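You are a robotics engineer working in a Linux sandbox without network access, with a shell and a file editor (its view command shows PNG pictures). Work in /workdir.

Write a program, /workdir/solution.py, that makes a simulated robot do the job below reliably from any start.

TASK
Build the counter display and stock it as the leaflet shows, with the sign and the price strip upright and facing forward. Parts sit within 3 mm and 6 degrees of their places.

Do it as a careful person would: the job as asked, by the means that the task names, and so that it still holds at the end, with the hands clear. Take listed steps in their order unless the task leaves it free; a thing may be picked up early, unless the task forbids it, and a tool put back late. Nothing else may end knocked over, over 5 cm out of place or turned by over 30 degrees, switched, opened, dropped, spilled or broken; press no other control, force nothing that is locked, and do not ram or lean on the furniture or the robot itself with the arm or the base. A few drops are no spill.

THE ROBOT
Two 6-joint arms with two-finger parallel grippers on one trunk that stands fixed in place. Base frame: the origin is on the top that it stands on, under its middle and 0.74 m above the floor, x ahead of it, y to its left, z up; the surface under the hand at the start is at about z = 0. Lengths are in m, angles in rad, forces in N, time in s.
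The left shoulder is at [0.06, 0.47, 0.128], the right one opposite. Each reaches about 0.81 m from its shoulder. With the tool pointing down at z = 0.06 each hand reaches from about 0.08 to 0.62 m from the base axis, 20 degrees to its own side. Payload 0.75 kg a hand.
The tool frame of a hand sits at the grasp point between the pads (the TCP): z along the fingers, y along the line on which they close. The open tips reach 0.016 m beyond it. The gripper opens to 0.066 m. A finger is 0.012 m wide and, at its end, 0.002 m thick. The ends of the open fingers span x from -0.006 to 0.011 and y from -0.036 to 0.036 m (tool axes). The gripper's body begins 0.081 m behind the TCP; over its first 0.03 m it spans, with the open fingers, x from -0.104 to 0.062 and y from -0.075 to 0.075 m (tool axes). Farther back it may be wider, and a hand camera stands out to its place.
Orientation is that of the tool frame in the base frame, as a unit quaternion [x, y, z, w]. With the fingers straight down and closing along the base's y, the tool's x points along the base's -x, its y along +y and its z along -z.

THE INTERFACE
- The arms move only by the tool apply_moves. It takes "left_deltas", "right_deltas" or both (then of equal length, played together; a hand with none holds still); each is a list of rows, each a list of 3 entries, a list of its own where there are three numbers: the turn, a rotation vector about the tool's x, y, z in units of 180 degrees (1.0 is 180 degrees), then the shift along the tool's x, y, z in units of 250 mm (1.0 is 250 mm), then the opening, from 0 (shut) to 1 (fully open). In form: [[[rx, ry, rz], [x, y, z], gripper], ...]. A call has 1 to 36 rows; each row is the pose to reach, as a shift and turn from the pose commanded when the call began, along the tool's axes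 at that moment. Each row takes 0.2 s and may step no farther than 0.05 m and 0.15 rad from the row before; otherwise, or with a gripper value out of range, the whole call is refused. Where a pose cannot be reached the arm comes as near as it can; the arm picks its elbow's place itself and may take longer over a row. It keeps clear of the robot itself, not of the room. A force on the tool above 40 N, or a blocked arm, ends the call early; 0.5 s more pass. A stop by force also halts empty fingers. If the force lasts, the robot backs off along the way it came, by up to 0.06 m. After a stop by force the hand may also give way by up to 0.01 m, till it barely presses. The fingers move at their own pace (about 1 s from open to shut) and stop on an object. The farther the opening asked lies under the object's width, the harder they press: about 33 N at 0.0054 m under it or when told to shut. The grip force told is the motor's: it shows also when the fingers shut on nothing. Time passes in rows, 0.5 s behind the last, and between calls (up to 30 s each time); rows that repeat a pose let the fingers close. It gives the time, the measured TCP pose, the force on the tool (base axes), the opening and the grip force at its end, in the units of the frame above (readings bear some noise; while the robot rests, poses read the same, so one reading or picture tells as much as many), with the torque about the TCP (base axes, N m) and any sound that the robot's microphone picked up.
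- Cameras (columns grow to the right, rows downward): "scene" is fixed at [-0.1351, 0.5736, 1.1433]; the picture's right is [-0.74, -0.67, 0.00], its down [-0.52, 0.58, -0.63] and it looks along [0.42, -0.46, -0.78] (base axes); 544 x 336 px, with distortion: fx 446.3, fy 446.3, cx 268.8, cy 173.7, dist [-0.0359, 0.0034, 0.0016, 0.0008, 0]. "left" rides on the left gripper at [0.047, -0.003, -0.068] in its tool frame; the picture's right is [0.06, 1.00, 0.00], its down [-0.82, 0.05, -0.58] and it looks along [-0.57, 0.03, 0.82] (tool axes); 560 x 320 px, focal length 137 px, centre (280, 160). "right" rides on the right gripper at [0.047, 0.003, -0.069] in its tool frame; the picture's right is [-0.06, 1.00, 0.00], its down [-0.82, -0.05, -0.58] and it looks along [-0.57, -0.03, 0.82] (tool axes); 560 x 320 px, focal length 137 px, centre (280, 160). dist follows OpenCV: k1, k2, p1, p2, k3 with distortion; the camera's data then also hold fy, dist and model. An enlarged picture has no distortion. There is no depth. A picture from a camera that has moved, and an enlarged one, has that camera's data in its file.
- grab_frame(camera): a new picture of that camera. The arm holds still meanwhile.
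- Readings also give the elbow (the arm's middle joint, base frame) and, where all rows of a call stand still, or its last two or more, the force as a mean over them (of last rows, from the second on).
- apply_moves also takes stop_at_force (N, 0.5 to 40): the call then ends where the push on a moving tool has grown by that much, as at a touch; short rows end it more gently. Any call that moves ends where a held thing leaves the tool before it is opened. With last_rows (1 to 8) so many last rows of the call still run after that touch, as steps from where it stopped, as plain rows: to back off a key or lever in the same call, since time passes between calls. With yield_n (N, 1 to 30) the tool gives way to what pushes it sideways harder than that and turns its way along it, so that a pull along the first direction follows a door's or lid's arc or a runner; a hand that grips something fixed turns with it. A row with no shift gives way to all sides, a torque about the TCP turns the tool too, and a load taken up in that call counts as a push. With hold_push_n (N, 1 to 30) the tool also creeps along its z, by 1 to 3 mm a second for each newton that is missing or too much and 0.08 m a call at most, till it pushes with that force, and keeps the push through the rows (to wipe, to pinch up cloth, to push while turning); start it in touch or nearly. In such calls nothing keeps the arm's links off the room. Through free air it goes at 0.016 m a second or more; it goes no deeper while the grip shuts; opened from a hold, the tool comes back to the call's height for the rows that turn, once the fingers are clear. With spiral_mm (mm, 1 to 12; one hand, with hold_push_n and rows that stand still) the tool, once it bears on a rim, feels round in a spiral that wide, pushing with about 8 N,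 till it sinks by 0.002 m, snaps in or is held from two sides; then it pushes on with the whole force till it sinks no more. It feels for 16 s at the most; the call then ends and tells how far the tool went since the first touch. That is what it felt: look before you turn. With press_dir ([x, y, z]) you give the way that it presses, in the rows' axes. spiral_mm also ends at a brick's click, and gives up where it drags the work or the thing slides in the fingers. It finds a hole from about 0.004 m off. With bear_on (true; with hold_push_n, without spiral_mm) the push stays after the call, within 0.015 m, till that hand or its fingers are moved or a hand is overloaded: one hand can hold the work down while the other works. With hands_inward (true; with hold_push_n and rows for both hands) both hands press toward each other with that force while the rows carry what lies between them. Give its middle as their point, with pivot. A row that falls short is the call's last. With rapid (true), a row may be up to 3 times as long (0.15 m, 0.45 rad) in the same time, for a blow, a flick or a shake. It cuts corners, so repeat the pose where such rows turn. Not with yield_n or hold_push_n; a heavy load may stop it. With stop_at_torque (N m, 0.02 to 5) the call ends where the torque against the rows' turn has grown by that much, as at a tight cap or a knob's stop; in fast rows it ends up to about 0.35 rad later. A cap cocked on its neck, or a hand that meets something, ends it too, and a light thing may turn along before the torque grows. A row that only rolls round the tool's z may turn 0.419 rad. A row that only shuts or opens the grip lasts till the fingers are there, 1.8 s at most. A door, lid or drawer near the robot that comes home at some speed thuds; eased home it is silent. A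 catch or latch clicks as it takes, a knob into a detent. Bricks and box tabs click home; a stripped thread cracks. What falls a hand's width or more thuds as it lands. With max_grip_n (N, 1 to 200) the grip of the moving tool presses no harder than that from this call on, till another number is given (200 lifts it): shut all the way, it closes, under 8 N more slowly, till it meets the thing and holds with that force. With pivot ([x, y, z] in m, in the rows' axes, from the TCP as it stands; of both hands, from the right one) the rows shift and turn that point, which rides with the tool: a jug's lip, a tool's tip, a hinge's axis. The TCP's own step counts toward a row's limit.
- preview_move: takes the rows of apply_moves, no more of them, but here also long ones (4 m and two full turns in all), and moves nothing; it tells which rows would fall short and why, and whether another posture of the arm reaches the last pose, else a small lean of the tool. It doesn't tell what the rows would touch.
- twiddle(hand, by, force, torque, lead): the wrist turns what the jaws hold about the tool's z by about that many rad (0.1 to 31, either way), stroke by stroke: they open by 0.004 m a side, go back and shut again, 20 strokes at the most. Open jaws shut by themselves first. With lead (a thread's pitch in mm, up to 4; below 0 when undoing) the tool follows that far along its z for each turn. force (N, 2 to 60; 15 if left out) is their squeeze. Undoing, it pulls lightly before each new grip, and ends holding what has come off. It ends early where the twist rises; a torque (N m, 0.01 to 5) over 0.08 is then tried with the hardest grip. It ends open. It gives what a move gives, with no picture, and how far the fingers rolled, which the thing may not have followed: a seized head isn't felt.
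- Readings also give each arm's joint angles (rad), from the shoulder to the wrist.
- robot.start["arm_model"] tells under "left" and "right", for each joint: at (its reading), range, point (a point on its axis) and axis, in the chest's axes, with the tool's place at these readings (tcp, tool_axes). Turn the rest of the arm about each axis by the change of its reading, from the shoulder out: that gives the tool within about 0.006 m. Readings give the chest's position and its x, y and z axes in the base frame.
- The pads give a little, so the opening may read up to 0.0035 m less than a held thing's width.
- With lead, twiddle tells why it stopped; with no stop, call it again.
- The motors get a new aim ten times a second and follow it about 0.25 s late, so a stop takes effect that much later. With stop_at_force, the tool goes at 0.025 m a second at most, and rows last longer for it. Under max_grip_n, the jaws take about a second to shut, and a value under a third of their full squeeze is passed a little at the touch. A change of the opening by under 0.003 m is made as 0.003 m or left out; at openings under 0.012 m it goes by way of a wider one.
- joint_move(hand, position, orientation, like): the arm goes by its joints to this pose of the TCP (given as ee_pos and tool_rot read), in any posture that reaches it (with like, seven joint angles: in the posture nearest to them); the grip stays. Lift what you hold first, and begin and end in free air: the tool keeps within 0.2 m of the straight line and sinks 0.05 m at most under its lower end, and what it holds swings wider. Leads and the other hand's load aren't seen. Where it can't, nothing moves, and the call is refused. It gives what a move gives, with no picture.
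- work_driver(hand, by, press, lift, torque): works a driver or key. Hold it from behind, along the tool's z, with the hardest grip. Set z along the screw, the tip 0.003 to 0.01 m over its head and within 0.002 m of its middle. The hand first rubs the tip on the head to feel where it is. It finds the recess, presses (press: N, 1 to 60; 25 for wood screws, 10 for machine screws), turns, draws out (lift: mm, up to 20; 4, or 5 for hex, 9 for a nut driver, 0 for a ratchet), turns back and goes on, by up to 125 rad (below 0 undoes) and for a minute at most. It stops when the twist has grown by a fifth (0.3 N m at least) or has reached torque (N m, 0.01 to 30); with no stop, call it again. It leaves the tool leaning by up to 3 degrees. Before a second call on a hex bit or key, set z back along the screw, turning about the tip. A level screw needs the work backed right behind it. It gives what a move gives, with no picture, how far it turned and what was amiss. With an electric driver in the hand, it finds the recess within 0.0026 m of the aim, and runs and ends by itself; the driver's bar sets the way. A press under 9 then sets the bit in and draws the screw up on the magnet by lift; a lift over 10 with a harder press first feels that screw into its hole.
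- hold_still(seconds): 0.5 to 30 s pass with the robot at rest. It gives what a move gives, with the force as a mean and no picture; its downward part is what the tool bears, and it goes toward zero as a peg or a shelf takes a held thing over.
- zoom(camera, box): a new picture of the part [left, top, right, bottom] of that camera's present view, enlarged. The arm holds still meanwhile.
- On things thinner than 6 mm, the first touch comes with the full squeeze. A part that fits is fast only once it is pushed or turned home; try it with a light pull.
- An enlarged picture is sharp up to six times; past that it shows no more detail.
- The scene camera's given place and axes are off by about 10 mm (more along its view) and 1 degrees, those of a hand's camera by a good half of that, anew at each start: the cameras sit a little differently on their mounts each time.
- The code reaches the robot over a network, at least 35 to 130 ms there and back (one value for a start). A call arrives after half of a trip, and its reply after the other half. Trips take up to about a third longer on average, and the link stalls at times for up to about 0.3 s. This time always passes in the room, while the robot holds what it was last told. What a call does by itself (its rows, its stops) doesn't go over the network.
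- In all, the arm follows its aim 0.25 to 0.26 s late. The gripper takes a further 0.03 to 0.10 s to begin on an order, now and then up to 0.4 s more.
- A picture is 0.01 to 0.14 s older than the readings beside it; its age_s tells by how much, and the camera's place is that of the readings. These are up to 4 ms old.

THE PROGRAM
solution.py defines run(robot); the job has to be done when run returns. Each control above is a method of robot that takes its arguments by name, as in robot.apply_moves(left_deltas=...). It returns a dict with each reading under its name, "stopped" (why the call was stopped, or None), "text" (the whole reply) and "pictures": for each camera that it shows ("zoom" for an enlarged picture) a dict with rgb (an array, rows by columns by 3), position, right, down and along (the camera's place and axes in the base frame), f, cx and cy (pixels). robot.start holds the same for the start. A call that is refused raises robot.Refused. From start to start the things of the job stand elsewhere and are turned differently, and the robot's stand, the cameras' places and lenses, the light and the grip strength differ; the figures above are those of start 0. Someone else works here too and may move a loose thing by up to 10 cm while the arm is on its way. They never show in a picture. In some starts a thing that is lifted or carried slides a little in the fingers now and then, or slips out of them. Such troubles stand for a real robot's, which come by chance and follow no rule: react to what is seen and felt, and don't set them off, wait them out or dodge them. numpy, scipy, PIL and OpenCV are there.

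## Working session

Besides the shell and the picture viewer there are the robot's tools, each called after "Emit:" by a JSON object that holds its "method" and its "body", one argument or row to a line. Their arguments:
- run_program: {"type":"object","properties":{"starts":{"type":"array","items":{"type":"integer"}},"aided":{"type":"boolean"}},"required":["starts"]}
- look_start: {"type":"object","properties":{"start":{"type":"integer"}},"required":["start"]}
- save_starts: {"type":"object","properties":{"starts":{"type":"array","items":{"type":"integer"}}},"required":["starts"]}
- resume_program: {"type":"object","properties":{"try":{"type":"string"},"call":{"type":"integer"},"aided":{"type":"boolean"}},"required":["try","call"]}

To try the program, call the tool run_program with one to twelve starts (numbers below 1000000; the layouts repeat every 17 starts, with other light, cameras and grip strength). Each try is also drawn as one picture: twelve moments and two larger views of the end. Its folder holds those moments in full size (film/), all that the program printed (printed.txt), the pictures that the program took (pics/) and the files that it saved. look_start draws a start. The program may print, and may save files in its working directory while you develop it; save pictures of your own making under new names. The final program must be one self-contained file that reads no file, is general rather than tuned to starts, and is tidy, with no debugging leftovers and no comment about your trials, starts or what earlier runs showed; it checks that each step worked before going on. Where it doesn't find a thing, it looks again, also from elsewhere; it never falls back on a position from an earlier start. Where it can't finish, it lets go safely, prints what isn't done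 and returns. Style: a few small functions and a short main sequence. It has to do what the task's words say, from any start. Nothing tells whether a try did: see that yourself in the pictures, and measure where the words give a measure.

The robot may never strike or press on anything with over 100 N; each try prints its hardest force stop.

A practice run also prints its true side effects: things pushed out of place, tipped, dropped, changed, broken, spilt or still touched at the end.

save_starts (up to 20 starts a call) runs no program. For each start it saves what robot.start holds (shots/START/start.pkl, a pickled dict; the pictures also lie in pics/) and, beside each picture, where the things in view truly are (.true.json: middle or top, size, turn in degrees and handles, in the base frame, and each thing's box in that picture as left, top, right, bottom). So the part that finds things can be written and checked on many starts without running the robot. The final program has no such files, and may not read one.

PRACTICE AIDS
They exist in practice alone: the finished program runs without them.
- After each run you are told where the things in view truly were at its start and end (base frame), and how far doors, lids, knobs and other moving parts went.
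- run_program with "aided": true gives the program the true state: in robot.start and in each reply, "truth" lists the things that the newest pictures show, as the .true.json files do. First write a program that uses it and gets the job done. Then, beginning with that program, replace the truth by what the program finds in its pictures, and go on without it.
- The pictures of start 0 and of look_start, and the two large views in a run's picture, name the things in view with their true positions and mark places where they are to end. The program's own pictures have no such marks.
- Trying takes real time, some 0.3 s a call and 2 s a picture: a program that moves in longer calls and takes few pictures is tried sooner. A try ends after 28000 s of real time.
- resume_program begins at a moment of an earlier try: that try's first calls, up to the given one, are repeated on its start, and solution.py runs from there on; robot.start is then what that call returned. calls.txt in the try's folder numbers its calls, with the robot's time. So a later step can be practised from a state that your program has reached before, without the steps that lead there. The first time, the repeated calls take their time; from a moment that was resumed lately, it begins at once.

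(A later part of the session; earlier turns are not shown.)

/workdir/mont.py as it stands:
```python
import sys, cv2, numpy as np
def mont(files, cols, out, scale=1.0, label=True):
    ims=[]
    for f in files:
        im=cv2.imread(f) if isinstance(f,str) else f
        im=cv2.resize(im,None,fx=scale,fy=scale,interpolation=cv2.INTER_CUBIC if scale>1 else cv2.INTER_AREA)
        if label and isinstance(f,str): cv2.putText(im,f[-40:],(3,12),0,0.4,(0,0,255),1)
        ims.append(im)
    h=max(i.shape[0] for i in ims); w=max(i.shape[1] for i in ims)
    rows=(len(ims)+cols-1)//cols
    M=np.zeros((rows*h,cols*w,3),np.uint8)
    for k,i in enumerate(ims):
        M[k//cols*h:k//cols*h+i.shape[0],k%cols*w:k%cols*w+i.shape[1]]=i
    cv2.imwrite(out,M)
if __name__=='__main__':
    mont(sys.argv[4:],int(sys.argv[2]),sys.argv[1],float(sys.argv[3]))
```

View /workdir/tmp/a.png

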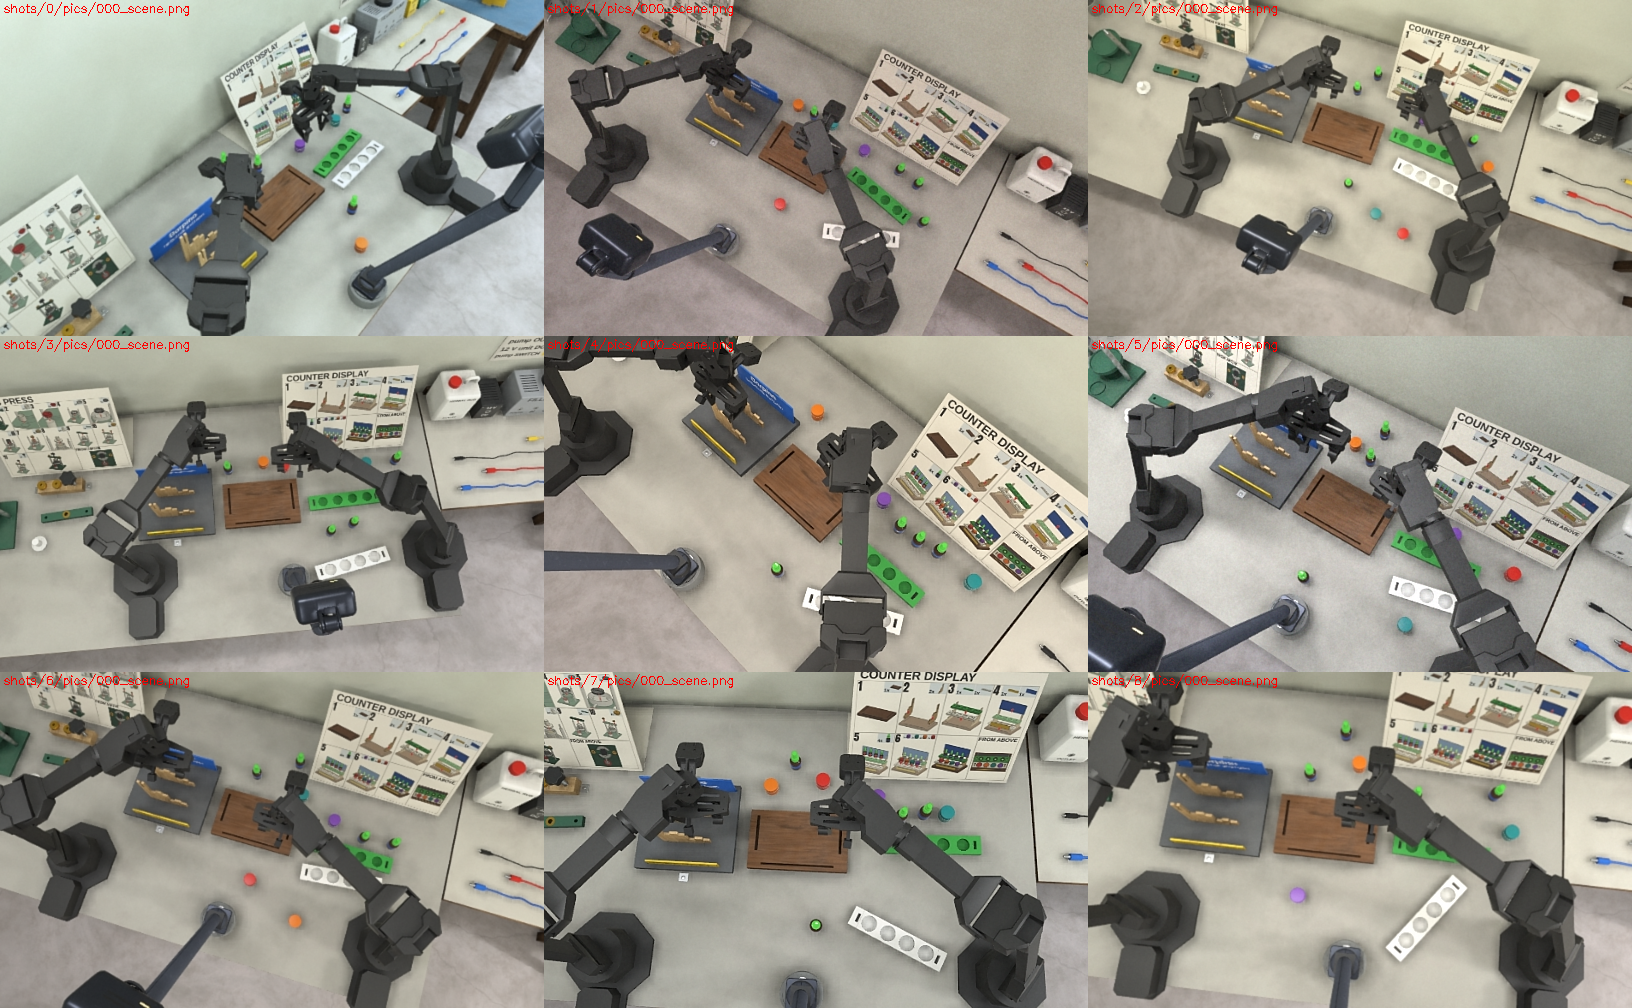

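View /workdir/tmp/b.png

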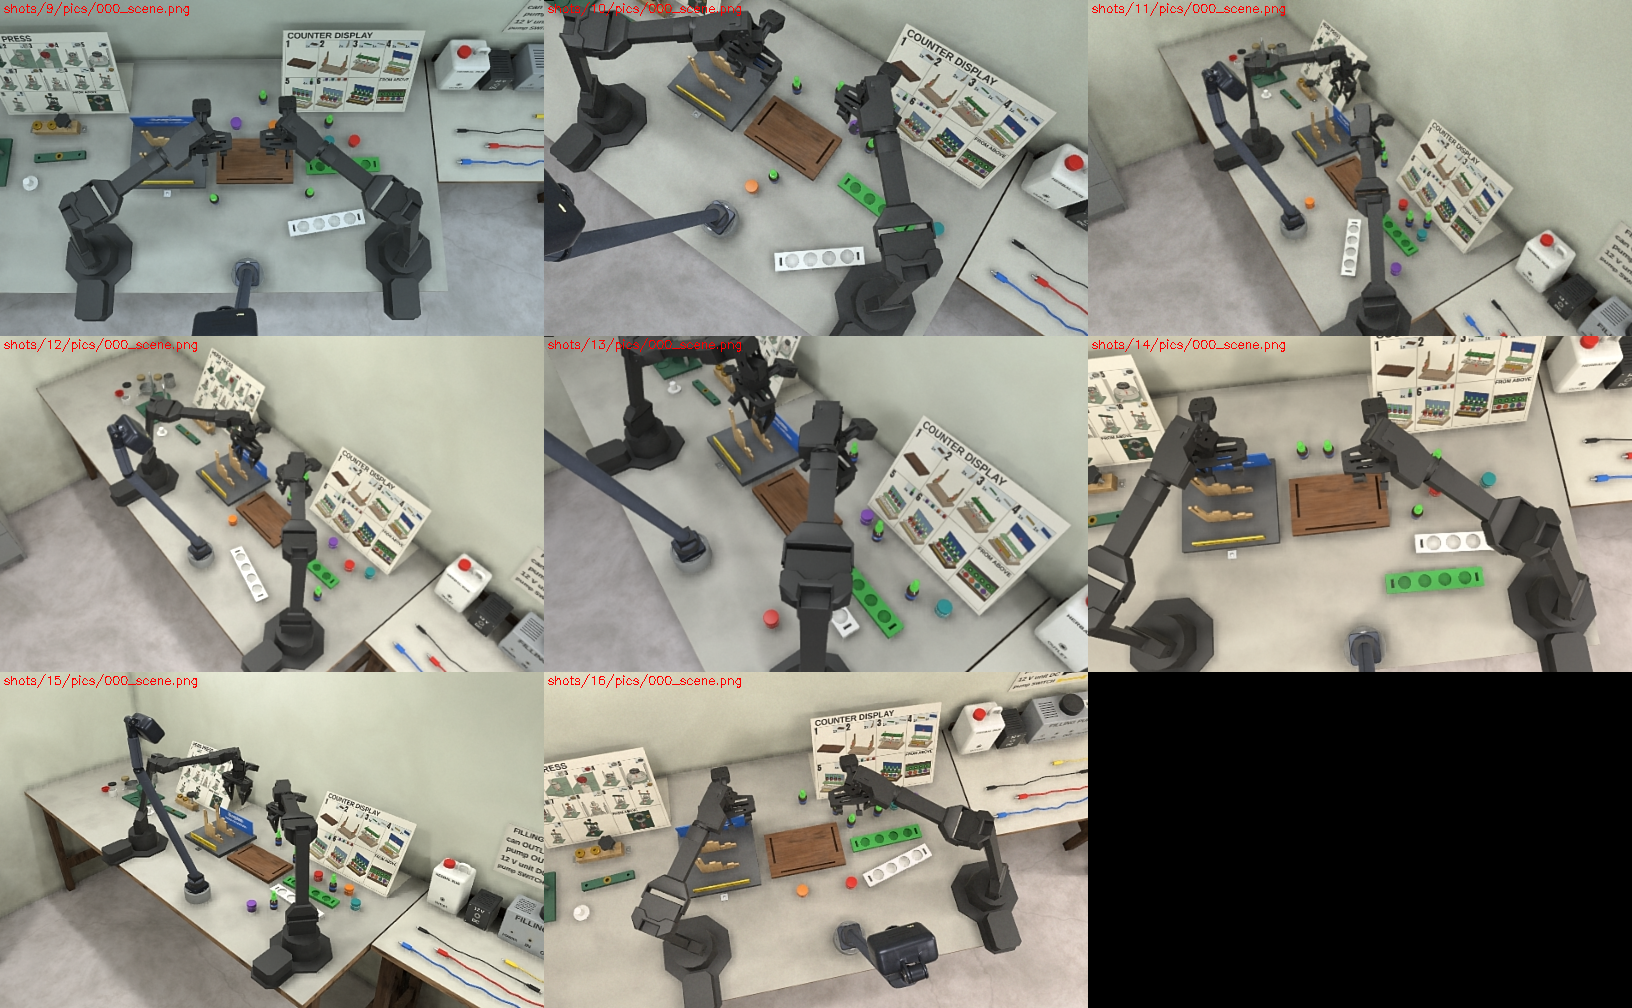

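```bash
cd /workdir; cat > solution.py <<'E'
import numpy as np
def run(robot):
    print([m for m in dir(robot) if not m.startswith('_')])
    print(robot.start.keys())
    for t in robot.start.get('truth',[]): print(t)
    for box in ([275,20,435,120],[280,30,360,80],[350,30,430,80],[280,70,360,120],[345,70,425,120],[120,105,220,200],[205,130,305,195],[280,195,380,250]):
        r=robot.zoom(camera='scene',box=box)
        p=r['pictures']['zoom']
        print(r['text'],{k:(v.shape if k=='rgb' else v) for k,v in p.items()})
    r=robot.apply_moves(right_deltas=[[[0,0,0],[0,0,-0.1],1]])
    print(r['text'], r.keys(), r['pictures'].keys())
    r=robot.grab_frame(camera='right')
    print(r['text'], r.keys())
    r=robot.zoom(camera='left',box=[200,40,400,200])
    p=r['pictures']['zoom']
    print(r['text'],{k:(v.shape if k=='rgb' else v) for k,v in p.items()})
E
```

```text
(no output)
```

Emit:
{"method": "run_program", "body": {
  "starts": [9],
  "aided": true
}}

```text
start 9: the program ran to its end; ended at 2 s after 11 calls; force stops 0; side effects: none; picture: runs/002_start9/film.png
truly, at the start (base frame, m): stepped side middle [0.351, 0.261, 0.076], turned 0.0 degrees; stepped side middle [0.421, 0.261, 0.076], turned 0.0 degrees; blue header sign middle [0.491, 0.265, 0.047], turned -90.0 degrees; yellow price strip middle [0.291, 0.265, 0.022], turned -90.0 degrees; white step board middle [0.161, -0.248, 0.007], turned -81.0 degrees; green step board middle [0.349, -0.309, 0.007], turned -88.0 degrees; red balm jar middle [0.431, -0.349, 0.017], turned 49.0 degrees; sealed spray middle [0.235, 0.108, 0.039], turned 70.0 degrees; orange balm jar middle [0.483, -0.084, 0.017], turned -64.0 degrees; sealed spray middle [0.253, -0.195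, 0.039], turned -111.0 degrees; teal balm jar middle [0.428, -0.265, 0.017], turned -175.0 degrees; sealed spray middle [0.583, -0.048, 0.039], turned 110.0 degrees; purple balm jar middle [0.495, 0.043, 0.017], turned 90.0 degrees; sealed spray middle [0.495, -0.266, 0.039], turned 52.0 degrees; display plinth middle [0.366, -0.02, 0.01], turned -90.0 degrees; display leaflet middle [0.637, -0.32, 0.133], turned -90.0 degrees
truly, at the end (base frame, m): stepped side middle [0.351, 0.261, 0.076], turned 0.0 degrees; stepped side middle [0.421, 0.261, 0.076], turned 0.0 degrees; blue header sign middle [0.491, 0.265, 0.047], turned -90.0 degrees; yellow price strip middle [0.291, 0.265, 0.022], turned -90.0 degrees; white step board middle [0.161, -0.248, 0.007], turned -81.0 degrees; green step board middle [0.349, -0.309, 0.007], turned -88.0 degrees; red balm jar middle [0.431, -0.349, 0.017], turned 49.0 degrees; sealed spray middle [0.235, 0.108, 0.039], turned 70.0 degrees; orange balm jar middle [0.483, -0.084, 0.017], turned -64.0 degrees; sealed spray middle [0.253, -0.195, 0.039], turned -111.0 degrees; teal balm jar middle [0.428, -0.265, 0.017], turned -175.0 degrees; sealed spray middle [0.583, -0.048, 0.039], turned 110.0 degrees; purple balm jar middle [0.495, 0.043, 0.017], turned 90.0 degrees; sealed spray middle [0.495, -0.266, 0.039], turned 52.0 degrees; display plinth middle [0.366, -0.02, 0.01], turned -90.0 degrees; display leaflet middle [0.637, -0.32, 0.133], turned -90.0 degrees
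}
3.48 times; it has an f, cx and cy of its own {'position': array([-0.0455, -0.0679,  1.4256]), 'right': array([-0.0107, -0.9999,  0.    ]), 'down': array([-0.9705,  0.0103, -0.2407]), 'along': array([ 0.2407, -0.0026, -0.9706]), 'f': 1553.4, 'cx': 617.4, 'cy': 240.9, 'age_s': 0.042, 'rgb': (333, 544, 3)}
5.11 times; it has an f, cx and cy of its own {'position': array([-0.0455, -0.0679,  1.4256]), 'right': array([-0.0107, -0.9999,  0.    ]), 'down': array([-0.9705,  0.0103, -0.2407]), 'along': array([ 0.2407, -0.0026, -0.9706]), 'f': 2281.0, 'cx': 342.6, 'cy': 223.8, 'age_s': 0.045, 'rgb': (333, 544, 3)}
5.43 times; it has an f, cx and cy of its own {'position': array([-0.0455, -0.0679,  1.4256]), 'right': array([-0.0107, -0.9999,  0.    ]), 'down': array([-0.9705,  0.0103, -0.2407]), 'along': array([ 0.2407, -0.0026, -0.9706]), 'f': 2421.8, 'cx': -60.7, 'cy': -98.7, 'age_s': 0.015, 'rgb': (333, 544, 3)}
t: 1.4
left_ee_pos: [0.3347, 0.1163, 0.2146]
left_tool_rot: [0.0, 1.0, 0.005, -0.004]
left_ft_force: [1.5, -1.3, 0.8]
left_torque: [0.09, 0.11, -0.01]
left_grip_width: 0.066
left_gripper_force: 0.1
left_joint angles: [0.911, 0.323, 0.0, 1.18, 0.002, 1.655, 0.909]
left_elbow: [0.1531, 0.3501, 0.3939]
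right_ee_pos: [0.3343, -0.1172, 0.2422]
right_tool_rot: [0.0, 1.0, -0.001, 0.0]
right_ft_force: [-5.9, -8.1, -5.4]
right_torque: [0.17, -0.07, -0.01]
right_grip_width: 0.066
right_gripper_force: 0.0
right_joint angles: [0.911, 0.321, 0.0, 1.089, 0.0, 1.735, 0.909]
right_elbow: [0.153, -0.3502, 0.394]
right joints allow a turn about the tool's z of: [2.094, -3.84]
chest position: [0.0001, 0.0001, 0.1281]
chest axes: [[1.0, 0.0, 0.0], [0.0, 1.0, 0.0], [0.0, 0.0, 1.0]] dict_keys(['stopped', 'text', 't', 'left_ee_pos', 'left_tool_rot', 'left_ft_force', 'left_torque', 'left_grip_width', 'left_gripper_force', 'left_joint angles', 'left_elbow', 'right_ee_pos', 'right_tool_rot', 'right_ft_force', 'right_torque', 'right_grip_width', 'right_gripper_force', 'right_joint angles', 'right_elbow', "right joints allow a turn about the tool's z of", 'chest position', 'chest axes', 'truth', 'pictures']) dict_keys([])
taken dict_keys(['stopped', 'text', 'taken', 'truth', 'pictures'])
2.00 times; it has an f, cx and cy of its own {'position': array([0.2886, 0.1126, 0.2837]), 'right': array([-0.0573,  0.9983,  0.0121]), 'down': array([0.8216, 0.0402, 0.5686]), 'along': array([ 0.5671,  0.0426, -0.8225]), 'f': 274.6, 'cx': 240.0, 'cy': 240.0, 'age_s': 0.021, 'rgb': (320, 560, 3)}
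```

Emit:
{"method": "look_start", "body": {
  "start": 9
}}

```text
t: 0.0
left_ee_pos: [0.3348, 0.1163, 0.2147]
left_tool_rot: [0.0, 1.0, 0.005, -0.004]
left_ft_force: [-0.7, -0.3, -0.3]
left_torque: [0.02, 0.0, 0.01]
left_grip_width: 0.066
left_gripper_force: 0.1
left_joint angles: [0.911, 0.323, 0.0, 1.18, 0.002, 1.655, 0.909]
left_elbow: [0.1531, 0.3501, 0.3939]
right_ee_pos: [0.3347, -0.1158, 0.2155]
right_tool_rot: [0.0, 1.0, -0.004, -0.004]
right_ft_force: [0.8, 0.4, 0.5]
right_torque: [-0.02, 0.0, 0.0]
right_grip_width: 0.066
right_gripper_force: 0.1
right_joint angles: [0.911, 0.323, 0.0, 1.178, 0.002, 1.655, 0.909]
right_elbow: [0.153, -0.3502, 0.394]
chest position: [0.0001, 0.0001, 0.1281]
chest axes: [[1.0, 0.0, 0.0], [0.0, 1.0, 0.0], [0.0, 0.0, 1.0]]
pictures: runs/003_start9/pics/000_scene.png, runs/003_start9/pics/000_right.png, runs/003_start9/pics/000_left.png
```

```bash
cd /workdir; ls -R runs | head -80; head -c 6000 runs/002_start9/printed.txt; cat runs/002_start9/calls.txt
```

```text
runs:
002_start9
003_start9

runs/002_start9:
calls.txt
film
film.png
pics
printed.txt
solution.py

runs/002_start9/film:
00_0s.png
01_0s.png
02_0s.png
03_0s.png
04_0s.png
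05_0s.png
06_2s.png
07_2s.png
08_2s.png
09_2s.png
10_2s.png
11_2s.png

runs/002_start9/pics:
000_left.json
000_left.png
000_right.json
000_right.png
000_scene.json
000_scene.png
001_zoom.json
001_zoom.png
002_zoom.json
002_zoom.png
003_zoom.json
003_zoom.png
004_zoom.json
004_zoom.png
005_zoom.json
005_zoom.png
006_zoom.json
006_zoom.png
007_zoom.json
007_zoom.png
008_zoom.json
008_zoom.png
010_right.json
010_right.png
011_zoom.json
011_zoom.png

runs/003_start9:
pics

runs/003_start9/pics:
000_left.json
000_left.png
000_right.json
000_right.png
000_scene.json
000_scene.png
['Refused', 'start']
dict_keys(['stopped', 'text', 't', 'left_ee_pos', 'left_tool_rot', 'left_ft_force', 'left_torque', 'left_grip_width', 'left_gripper_force', 'left_joint angles', 'left_elbow', 'right_ee_pos', 'right_tool_rot', 'right_ft_force', 'right_torque', 'right_grip_width', 'right_gripper_force', 'right_joint angles', 'right_elbow', 'chest position', 'chest axes', 'truth', 'pictures', 'arm_model'])
{'name': 'stepped side', 'centre': [0.351, 0.261, 0.076], 'size': [0.006, 0.122, 0.144], 'yaw': 0.0, 'tilt': 0, 'foot_top_z': [0.005, 0.148]}
{'name': 'stepped side', 'centre': [0.421, 0.261, 0.076], 'size': [0.006, 0.122, 0.144], 'yaw': 0.0, 'tilt': 0, 'foot_top_z': [0.005, 0.148]}
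{'name': 'blue header sign', 'centre': [0.491, 0.265, 0.047], 'size': [0.23, 0.004, 0.085], 'yaw': -90.0, 'tilt': 0, 'foot_top_z': [0.004, 0.089]}
{'name': 'yellow price strip', 'centre': [0.291, 0.265, 0.022], 'size': [0.18, 0.004, 0.036], 'yaw': -90.0, 'tilt': 0, 'foot_top_z': [0.004, 0.04]}
{'name': 'white step board', 'centre': [0.161, -0.248, 0.007], 'size': [0.242, 0.048, 0.014], 'yaw': -81.0, 'tilt': 0, 'foot_top_z': [0.0, 0.014]}
{'name': 'green step board', 'centre': [0.349, -0.309, 0.007], 'size': [0.242, 0.048, 0.014], 'yaw': -88.0, 'tilt': 0, 'foot_top_z': [0.0, 0.014]}
{'name': 'red balm jar', 'centre': [0.431, -0.349, 0.017], 'size': [0.036, 0.036, 0.034], 'yaw': 49.0, 'tilt': 0, 'foot_top_z': [0.0, 0.034]}
{'name': 'sealed spray', 'centre': [0.235, 0.108, 0.039], 'size': [0.03, 0.03, 0.078], 'yaw': 70.0, 'tilt': 0, 'foot_top_z': [0.0, 0.078]}
{'name': 'orange balm jar', 'centre': [0.483, -0.084, 0.017], 'size': [0.036, 0.036, 0.034], 'yaw': -64.0, 'tilt': 0, 'foot_top_z': [0.0, 0.034]}
{'name': 'sealed spray', 'centre': [0.253, -0.195, 0.039], 'size': [0.03, 0.03, 0.078], 'yaw': -111.0, 'tilt': 0, 'foot_top_z': [0.0, 0.078]}
{'name': 'teal balm jar', 'centre': [0.428, -0.265, 0.017], 'size': [0.036, 0.036, 0.034], 'yaw': -175.0, 'tilt': 0, 'foot_top_z': [0.0, 0.034]}
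{'name': 'sealed spray', 'centre': [0.583, -0.048, 0.039], 'size': [0.03, 0.03, 0.078], 'yaw': 110.0, 'tilt': 0, 'foot_top_z': [0.0, 0.078]}
{'name': 'purple balm jar', 'centre': [0.495, 0.043, 0.017], 'size': [0.036, 0.036, 0.034], 'yaw': 90.0, 'tilt': 0, 'foot_top_z': [0.0, 0.034]}
{'name': 'sealed spray', 'centre': [0.495, -0.266, 0.039], 'size': [0.03, 0.03, 0.078], 'yaw': 52.0, 'tilt': 0, 'foot_top_z': [0.0, 0.078]}
{'name': 'display plinth', 'centre': [0.366, -0.02, 0.01], 'size': [0.25, 0.152, 0.02], 'yaw': -90.0, 'tilt': 0, 'foot_top_z': [0.0, 0.02]}
{'name': 'display leaflet', 'centre': [0.637, -0.32, 0.133], 'size': [0.42, 0.193, 0.265], 'yaw': -90.0, 'tilt': 0, 'foot_top_z': [0.0, 0.265]}
3.27 times; it has an f, cx and cy of its own {'position': array([-0.0455, -0.0679,  1.4256]), 'right': array([-0.0107, -0.9999,  0.    ]), 'down': array([-0.9705,  0.0103, -0.2407]), 'along': array([ 0.2407, -0.0026, -0.9706]), 'f': 1461.5, 'cx': -12.8, 'cy': 508.8, 'age_s': 0.043, 'rgb': (333, 544, 3)}
6.57 times; it has an f, cx and cy of its own {'position': array([-0.0455, -0.0679,  1.4256]), 'right': array([-0.0107, -0.9999,  0.    ]), 'down': array([-0.9705,  0.0103, -0.2407]), 'along': array([ 0.2407, -0.0026, -0.9706]), 'f': 2930.5, 'cx': -65.7, 'cy': 949.8, 'age_s': 0.046, 'rgb': (333, 544, 3)}
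6.51 times; it has an f, cx and cy of its own {'position': array([-0.0455, -0.0679,  1.4256]), 'right': array([-0.0107, -0.9999,  0.    ]), 'down': array([-0.9705,  0.0103, -0.2407]), 'along': array([ 0.2407, -0.0026, -0.9706]), 'f': 2905.8, 'cx': -522.3, 'cy': 945.2, 'age_s': 0.026, 'rgb': (333, 544, 3)}
6.60 times; it has an f, cx and cy of its own {'position': array([-0.0455, -0.0679,  1.4256]), 'right': array([-0.0107, -0.9999,  0.    ]), 'down': array([-0.9705,  0.0103, -0.2407]), 'along': array([ 0.2407, -0.0026, -0.9706]), 'f': 2945.4, 'cx': -66.8, 'cy': 687.6, 'age_s': 0.039, 'rgb': (333, 544, 3)}
6.57 times; it has an f, cx and cy of its own {'position': array([-0.0455, -0.0679,  1.4256]), 'right': array([-0.0107, -0.9999,  0.    ]), 'down': array([-0.9705,  0.0103, -0.2407]), 'along': array([ 0.2407, -0.0026, -0.9706]), 'f': 2930.5, 'cx': -494.4, 'cy': 685.8, 'age_s': 0.029, 'rgb': (333, 544, 3)}
3.48 times; it has an f, cx and cy of its own {'position': array([-0.0455, -0.0679,  1.4256]), 'right': array([-0.0107, -0.9999,  0.    ]), 'down': array([-0.9705,  0.0103, -0.2407]), 'along': array([ 0.2407, -0.0026, -0.9706]), 'f': 1553.4, 'cx': 617.4, 'cy': 240.9, 'age_s': 0.042, 'rgb': (333, 544, 3)}
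5.11 times; it has an f, cx and cy of its own {'position': array([-0.0455, -0.0679,  1.4256]), 'right': array([-0.0107, -0.9999,  0.    ]), 'down': array([-0.9705,  0.0103, -0.2407]), 'along': array([ 0.2407, -0.0026, -0.9706]), 'f': 2281.0, 'cx': 342.6, 'cy': 223.8, 'age_s': 0.045, 'rgb': (333, 544, 3)}
5.43 times; it has an f, cx and cy of its own {'position': array([-0.0455, -0.0679,  1.4256]), 'right': array([-0.0107, -0.9999,  0.    ]), 'down': array([-0.9705,  0.0103, -0.2407]), 'along': array([ 0.2407, -0.0026, -0.9706]), 'f': 2421.8, 'cx': -60.7, 'cy': -98.7, 'age_s': 0.015, 'rgb': (333, 544, 3)}
t: 1.4
left_ee_pos: [0.3347, 0.1163, 0.2146]
left_tool_rot: [0.0, 1.0, 0.005, -0.004]
left_ft_force: [1.5, -1.3, 0.8]
left_torque: [0.09, 0.11, -0.01]
left_grip_width: 0.066
left_gripper_force: 0.1
left_joint angles: [0.911, 0.323, 0.0, 1.18, 0.002, 1.655, 0.909]
left_elbow: [0.1531, 0.3501, 0.3939]
right_ee_pos: [0.3343, -0.1172, 0.2422]
right_tool_rot: [0.0, 1.0, -0.001, 0.0]
right_ft_force: [-5.9, -8.1, -5.4]
right_torque: [0.17, -0.07, -0.01]
right_grip_width: 0.066
right_gripper_force: 0.0
right_joint angles: [0.911, 0.321, 0.0, 1.089, 0.0, 1.735, 0.909]
right_elbow: [0.153, -0.3502, 0.394]
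right joints allow a turn about the tool's z of: [2.094, -3.84]
chest position: [0.0001, 0.0001, 0.1281]
chest axes: [[1.0, 0.0, 0.0], [0.0, 1.0, 0.0], [0.0, 0.0, 1.0]] dict_keys(['stopped', 'text', 't', 'left_ee_pos', 'left_tool_rot', 'lef1 0.1 s zoom
2 0.1 s zoom
3 0.2 s zoom
4 0.3 s zoom
5 0.4 s zoom
6 0.5 s zoom
7 0.5 s zoom
8 0.6 s zoom
9 1.4 s apply_moves
10 1.5 s grab_frame
11 1.5 s zoom
```

```bash
cd /workdir; python3 mont.py tmp/a.png 3 1 runs/002_start9/pics/00[1-8]_zoom.png runs/002_start9/pics/011_zoom.png; python3 mont.py tmp/b.png 2 1.5 runs/003_start9/pics/000_*.png
```

```text
(no output)
```

View /workdir/tmp/a.png

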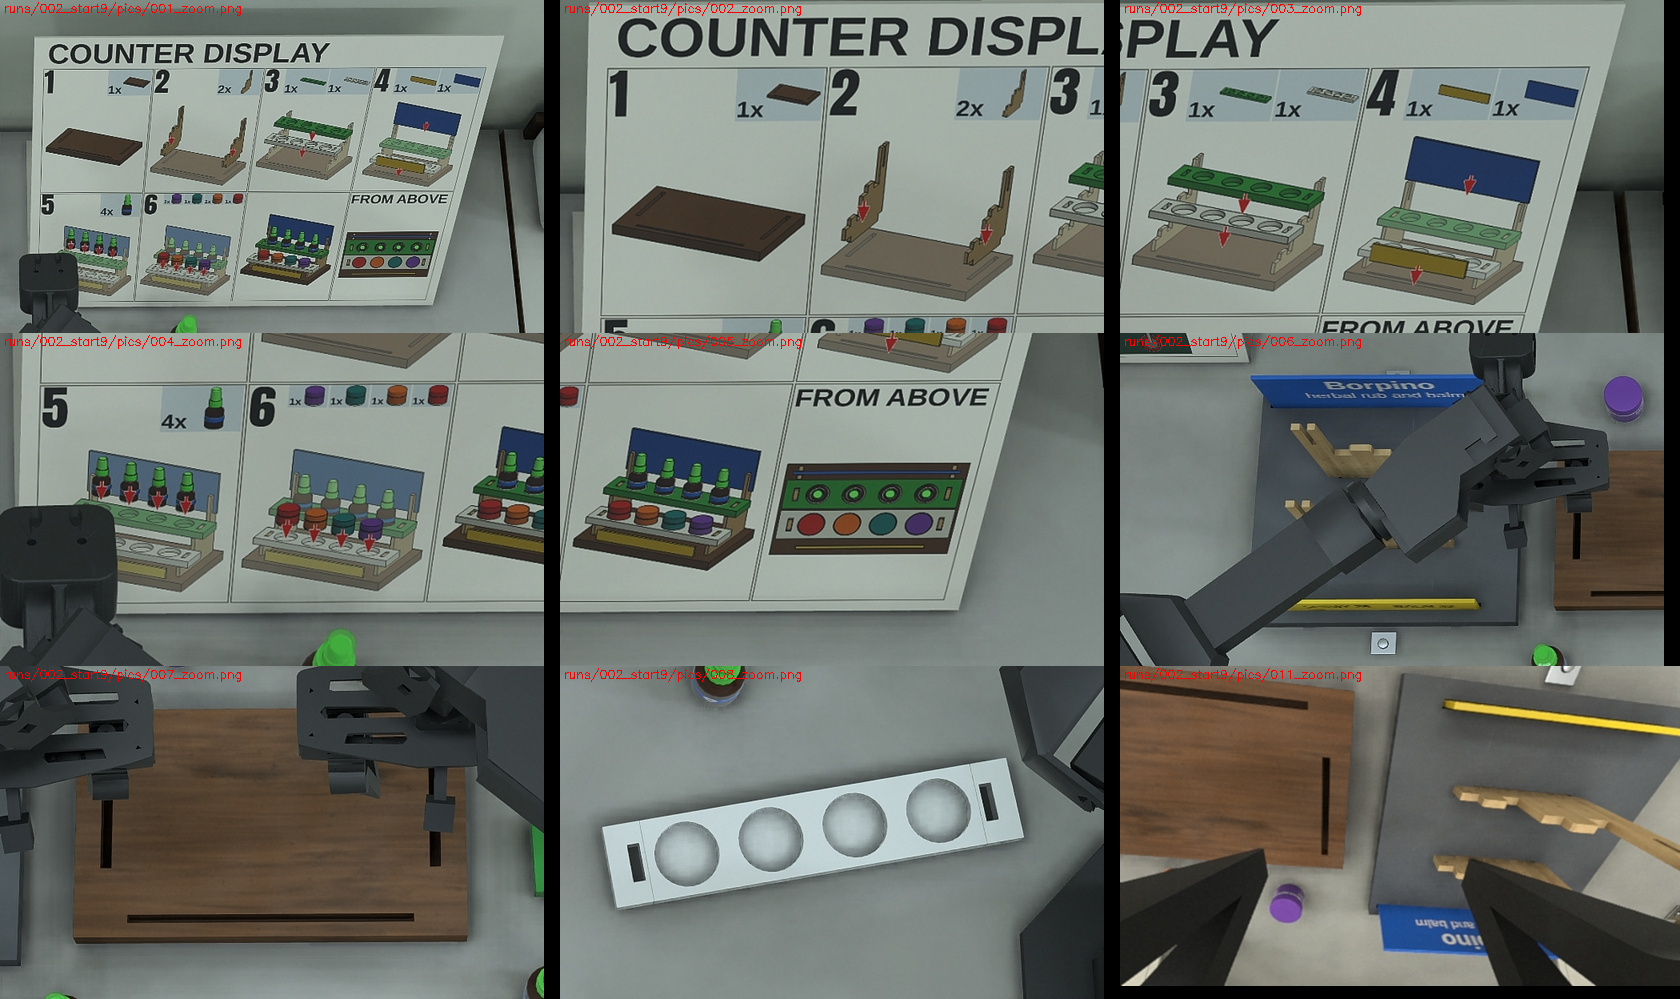

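View /workdir/tmp/b.png

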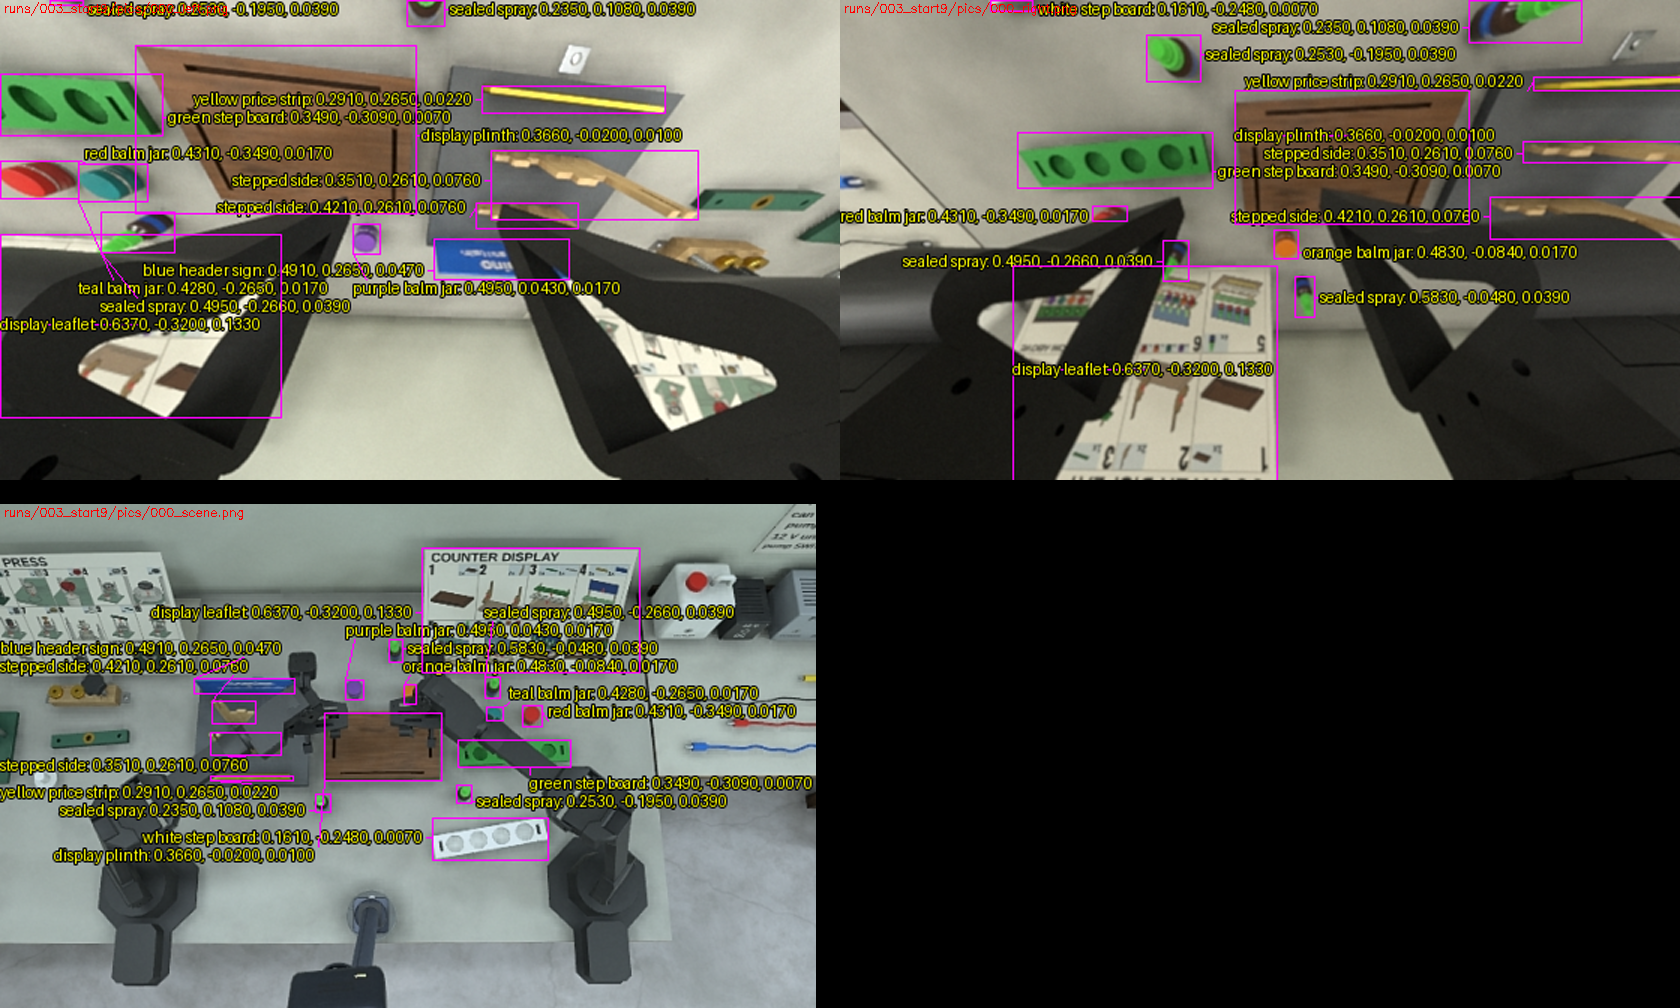

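View /workdir/runs/002_start9/film.png

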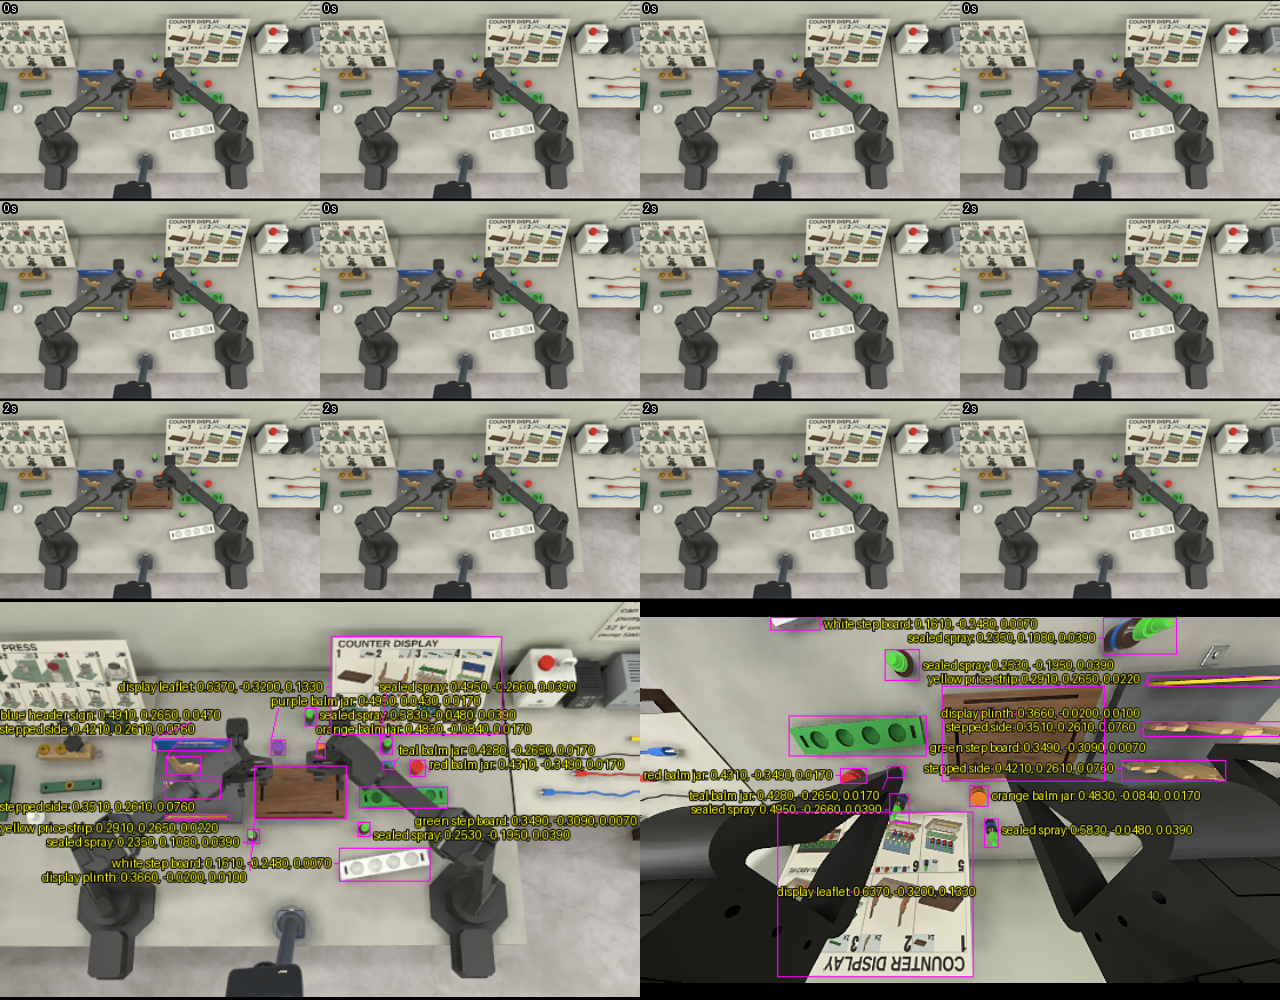

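```bash
cd /workdir; python3 - <<'E'
import pickle
for s in range(17):
    d=pickle.load(open(f'shots/{s}/start.pkl','rb'))
    print(s,[(k,v['f'],v['cx'],v['cy'],v['rgb'].shape,'dist' in v) for k,v in d['pictures'].items()])
E
cat > lib0.py <<'E'
import numpy as np, pickle, time
from scipy.spatial.transform import Rotation as Rot
def pose(p,R):
    T=np.eye(4); T[:3,:3]=R; T[:3,3]=p; return T
DOWN=np.diag([-1.,1,-1])
def Rz(a): return Rot.from_euler('z',a,degrees=True).as_matrix()
def Ry(a): return Rot.from_euler('y',a,degrees=True).as_matrix()
def Rx(a): return Rot.from_euler('x',a,degrees=True).as_matrix()
LOG=[]
class Arm:
    def __init__(s,robot,name):
        s.robot=robot; s.name=name; s.r=robot.start; s.cmd=s.read(); s.grip=1.0
    def read(s):
        return pose(s.r[s.name+'_ee_pos'],Rot.from_quat(s.r[s.name+'_tool_rot']).as_matrix())
    def jump(s,T):
        s.r=s.robot.joint_move(hand=s.name,position=[float(v) for v in T[:3,3]],orientation=[float(v) for v in Rot.from_matrix(T[:3,:3]).as_quat()])
        s.cmd=T.copy(); s.log('jump')
    def log(s,tag):
        LOG.append(dict(kind='move',tag=tag,arm=s.name,cmd=s.cmd.copy(),grip=s.grip,r={k:v for k,v in s.r.items() if k not in('pictures',)}))
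    def rows(s,T,step=0.03,turn=0.1):
        D=np.linalg.inv(s.cmd)@T; rv=Rot.from_matrix(D[:3,:3]).as_rotvec(); d=D[:3,3]
        n=int(max(1,np.ceil(np.linalg.norm(d)/step),np.ceil(np.linalg.norm(rv)/turn)))
        return [[list(map(float,rv*k/n/np.pi)),list(map(float,d*k/n/0.25)),float(s.grip)] for k in range(1,n+1)]
    def go(s,T,step=0.03,turn=0.1,hold=0,tag='',**kw):
        rows=s.rows(T,step,turn); rows+=rows[-1:]*hold
        s.r=s.robot.apply_moves(**{s.name+'_deltas':rows},**kw); s.cmd=T.copy(); s.log(tag)
        if s.r['stopped']: print('STOP',s.r['stopped'])
        return s.r
def snap(robot,cam,box=None,tag=''):
    r=robot.grab_frame(camera=cam) if box is None else robot.zoom(camera=cam,box=[float(b) for b in box])
    p=r['pictures'][cam if box is None else 'zoom']
    LOG.append(dict(kind='pic',tag=tag,cam=cam,box=box,pic=p,truth=r.get('truth')))
    return p
def proj(p,X):
    d=np.asarray(X,float)-p['position']; z=d@p['along']
    return np.stack([p['cx']+p['f']*(d@p['right'])/z,p['cy']+p['f']*(d@p['down'])/z],-1)
def zoom_at(robot,cam,ref,X,k,tag=''):
    u,v=proj(ref,X); h,w=ref['rgb'].shape[:2]
    u=np.clip(u,w/2/k,w-w/2/k); v=np.clip(v,h/2/k,h-h/2/k)
    return snap(robot,cam,[u-w/2/k,v-h/2/k,u+w/2/k,v+h/2/k],tag)
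def save(): pickle.dump(LOG,open('log.pkl','wb'))
def thing(robot,name): return [np.array(t['centre']) for t in robot.start['truth'] if t['name']==name]
E
cat > exp.py <<'E'
def run(robot):
    L=Arm(robot,'left'); R=Arm(robot,'right')
    print(robot.preview_move(left_deltas=[[[0,0,0],[0,0,0],1]])['text'])
    print(robot.preview_move(left_deltas=[[[0,0,0],[0,-2,0],1]]))
    P=thing(robot,'display plinth')[0]
    L.jump(pose([0.12,0.2,0.3],DOWN)); print(L.r['text'])
    R.jump(pose([0.25,-0.62,0.3],DOWN)); print(R.r['text'])
    sc=snap(robot,'scene')
    for d in ([0,0.06,0],[0,-0.06,0]):
        zoom_at(robot,'scene',sc,P+d,6,'plinth')
    zoom_at(robot,'scene',sc,P,4,'plinth')
    for n in ['white step board','green step board']:
        zoom_at(robot,'scene',sc,thing(robot,n)[0],4.5,n)
    L.jump(pose([0.2,0.7,0.3],DOWN))
    for n in ['stepped side','blue header sign','yellow price strip','sealed spray','red balm jar']:
        zoom_at(robot,'scene',sc,thing(robot,n)[0],5,n)
    save()
E
cat lib0.py exp.py > solution.py
```

```text
0 [('scene', 446.3, 268.8, 173.7, (336, 544, 3), True), ('right', 137.3, 280.0, 160.0, (320, 560, 3), False), ('left', 137.3, 280.0, 160.0, (320, 560, 3), False)]
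1 [('scene', 446.3, 268.8, 173.7, (336, 544, 3), True), ('right', 137.3, 280.0, 160.0, (320, 560, 3), False), ('left', 137.3, 280.0, 160.0, (320, 560, 3), False)]
2 [('scene', 440.1, 268.8, 173.7, (336, 544, 3), True), ('right', 137.3, 280.0, 160.0, (320, 560, 3), False), ('left', 137.3, 280.0, 160.0, (320, 560, 3), False)]
3 [('scene', 446.3, 268.8, 173.7, (336, 544, 3), True), ('right', 137.3, 280.0, 160.0, (320, 560, 3), False), ('left', 137.3, 280.0, 160.0, (320, 560, 3), False)]
4 [('scene', 441.4, 268.8, 173.7, (336, 544, 3), True), ('right', 137.3, 280.0, 160.0, (320, 560, 3), False), ('left', 137.3, 280.0, 160.0, (320, 560, 3), False)]
5 [('scene', 403.2, 268.8, 173.7, (336, 544, 3), True), ('right', 137.3, 280.0, 160.0, (320, 560, 3), False), ('left', 137.3, 280.0, 160.0, (320, 560, 3), False)]
6 [('scene', 378.6, 268.8, 173.7, (336, 544, 3), True), ('right', 137.3, 280.0, 160.0, (320, 560, 3), False), ('left', 137.3, 280.0, 160.0, (320, 560, 3), False)]
7 [('scene', 446.3, 268.8, 173.7, (336, 544, 3), True), ('right', 137.3, 280.0, 160.0, (320, 560, 3), False), ('left', 137.3, 280.0, 160.0, (320, 560, 3), False)]
8 [('scene', 434.2, 268.8, 173.7, (336, 544, 3), True), ('right', 137.3, 280.0, 160.0, (320, 560, 3), False), ('left', 137.3, 280.0, 160.0, (320, 560, 3), False)]
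9 [('scene', 446.3, 268.8, 173.7, (336, 544, 3), True), ('right', 137.3, 280.0, 160.0, (320, 560, 3), False), ('left', 137.3, 280.0, 160.0, (320, 560, 3), False)]
10 [('scene', 387.2, 268.8, 173.7, (336, 544, 3), True), ('right', 137.3, 280.0, 160.0, (320, 560, 3), False), ('left', 137.3, 280.0, 160.0, (320, 560, 3), False)]
11 [('scene', 446.3, 268.8, 173.7, (336, 544, 3), True), ('right', 137.3, 280.0, 160.0, (320, 560, 3), False), ('left', 137.3, 280.0, 160.0, (320, 560, 3), False)]
12 [('scene', 446.3, 268.8, 173.7, (336, 544, 3), True), ('right', 137.3, 280.0, 160.0, (320, 560, 3), False), ('left', 137.3, 280.0, 160.0, (320, 560, 3), False)]
13 [('scene', 387.7, 268.8, 173.7, (336, 544, 3), True), ('right', 137.3, 280.0, 160.0, (320, 560, 3), False), ('left', 137.3, 280.0, 160.0, (320, 560, 3), False)]
14 [('scene', 439.8, 268.8, 173.7, (336, 544, 3), True), ('right', 137.3, 280.0, 160.0, (320, 560, 3), False), ('left', 137.3, 280.0, 160.0, (320, 560, 3), False)]
15 [('scene', 446.3, 268.8, 173.7, (336, 544, 3), True), ('right', 137.3, 280.0, 160.0, (320, 560, 3), False), ('left', 137.3, 280.0, 160.0, (320, 560, 3), False)]
16 [('scene', 446.3, 268.8, 173.7, (336, 544, 3), True), ('right', 137.3, 280.0, 160.0, (320, 560, 3), False), ('left', 137.3, 280.0, 160.0, (320, 560, 3), False)]
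```

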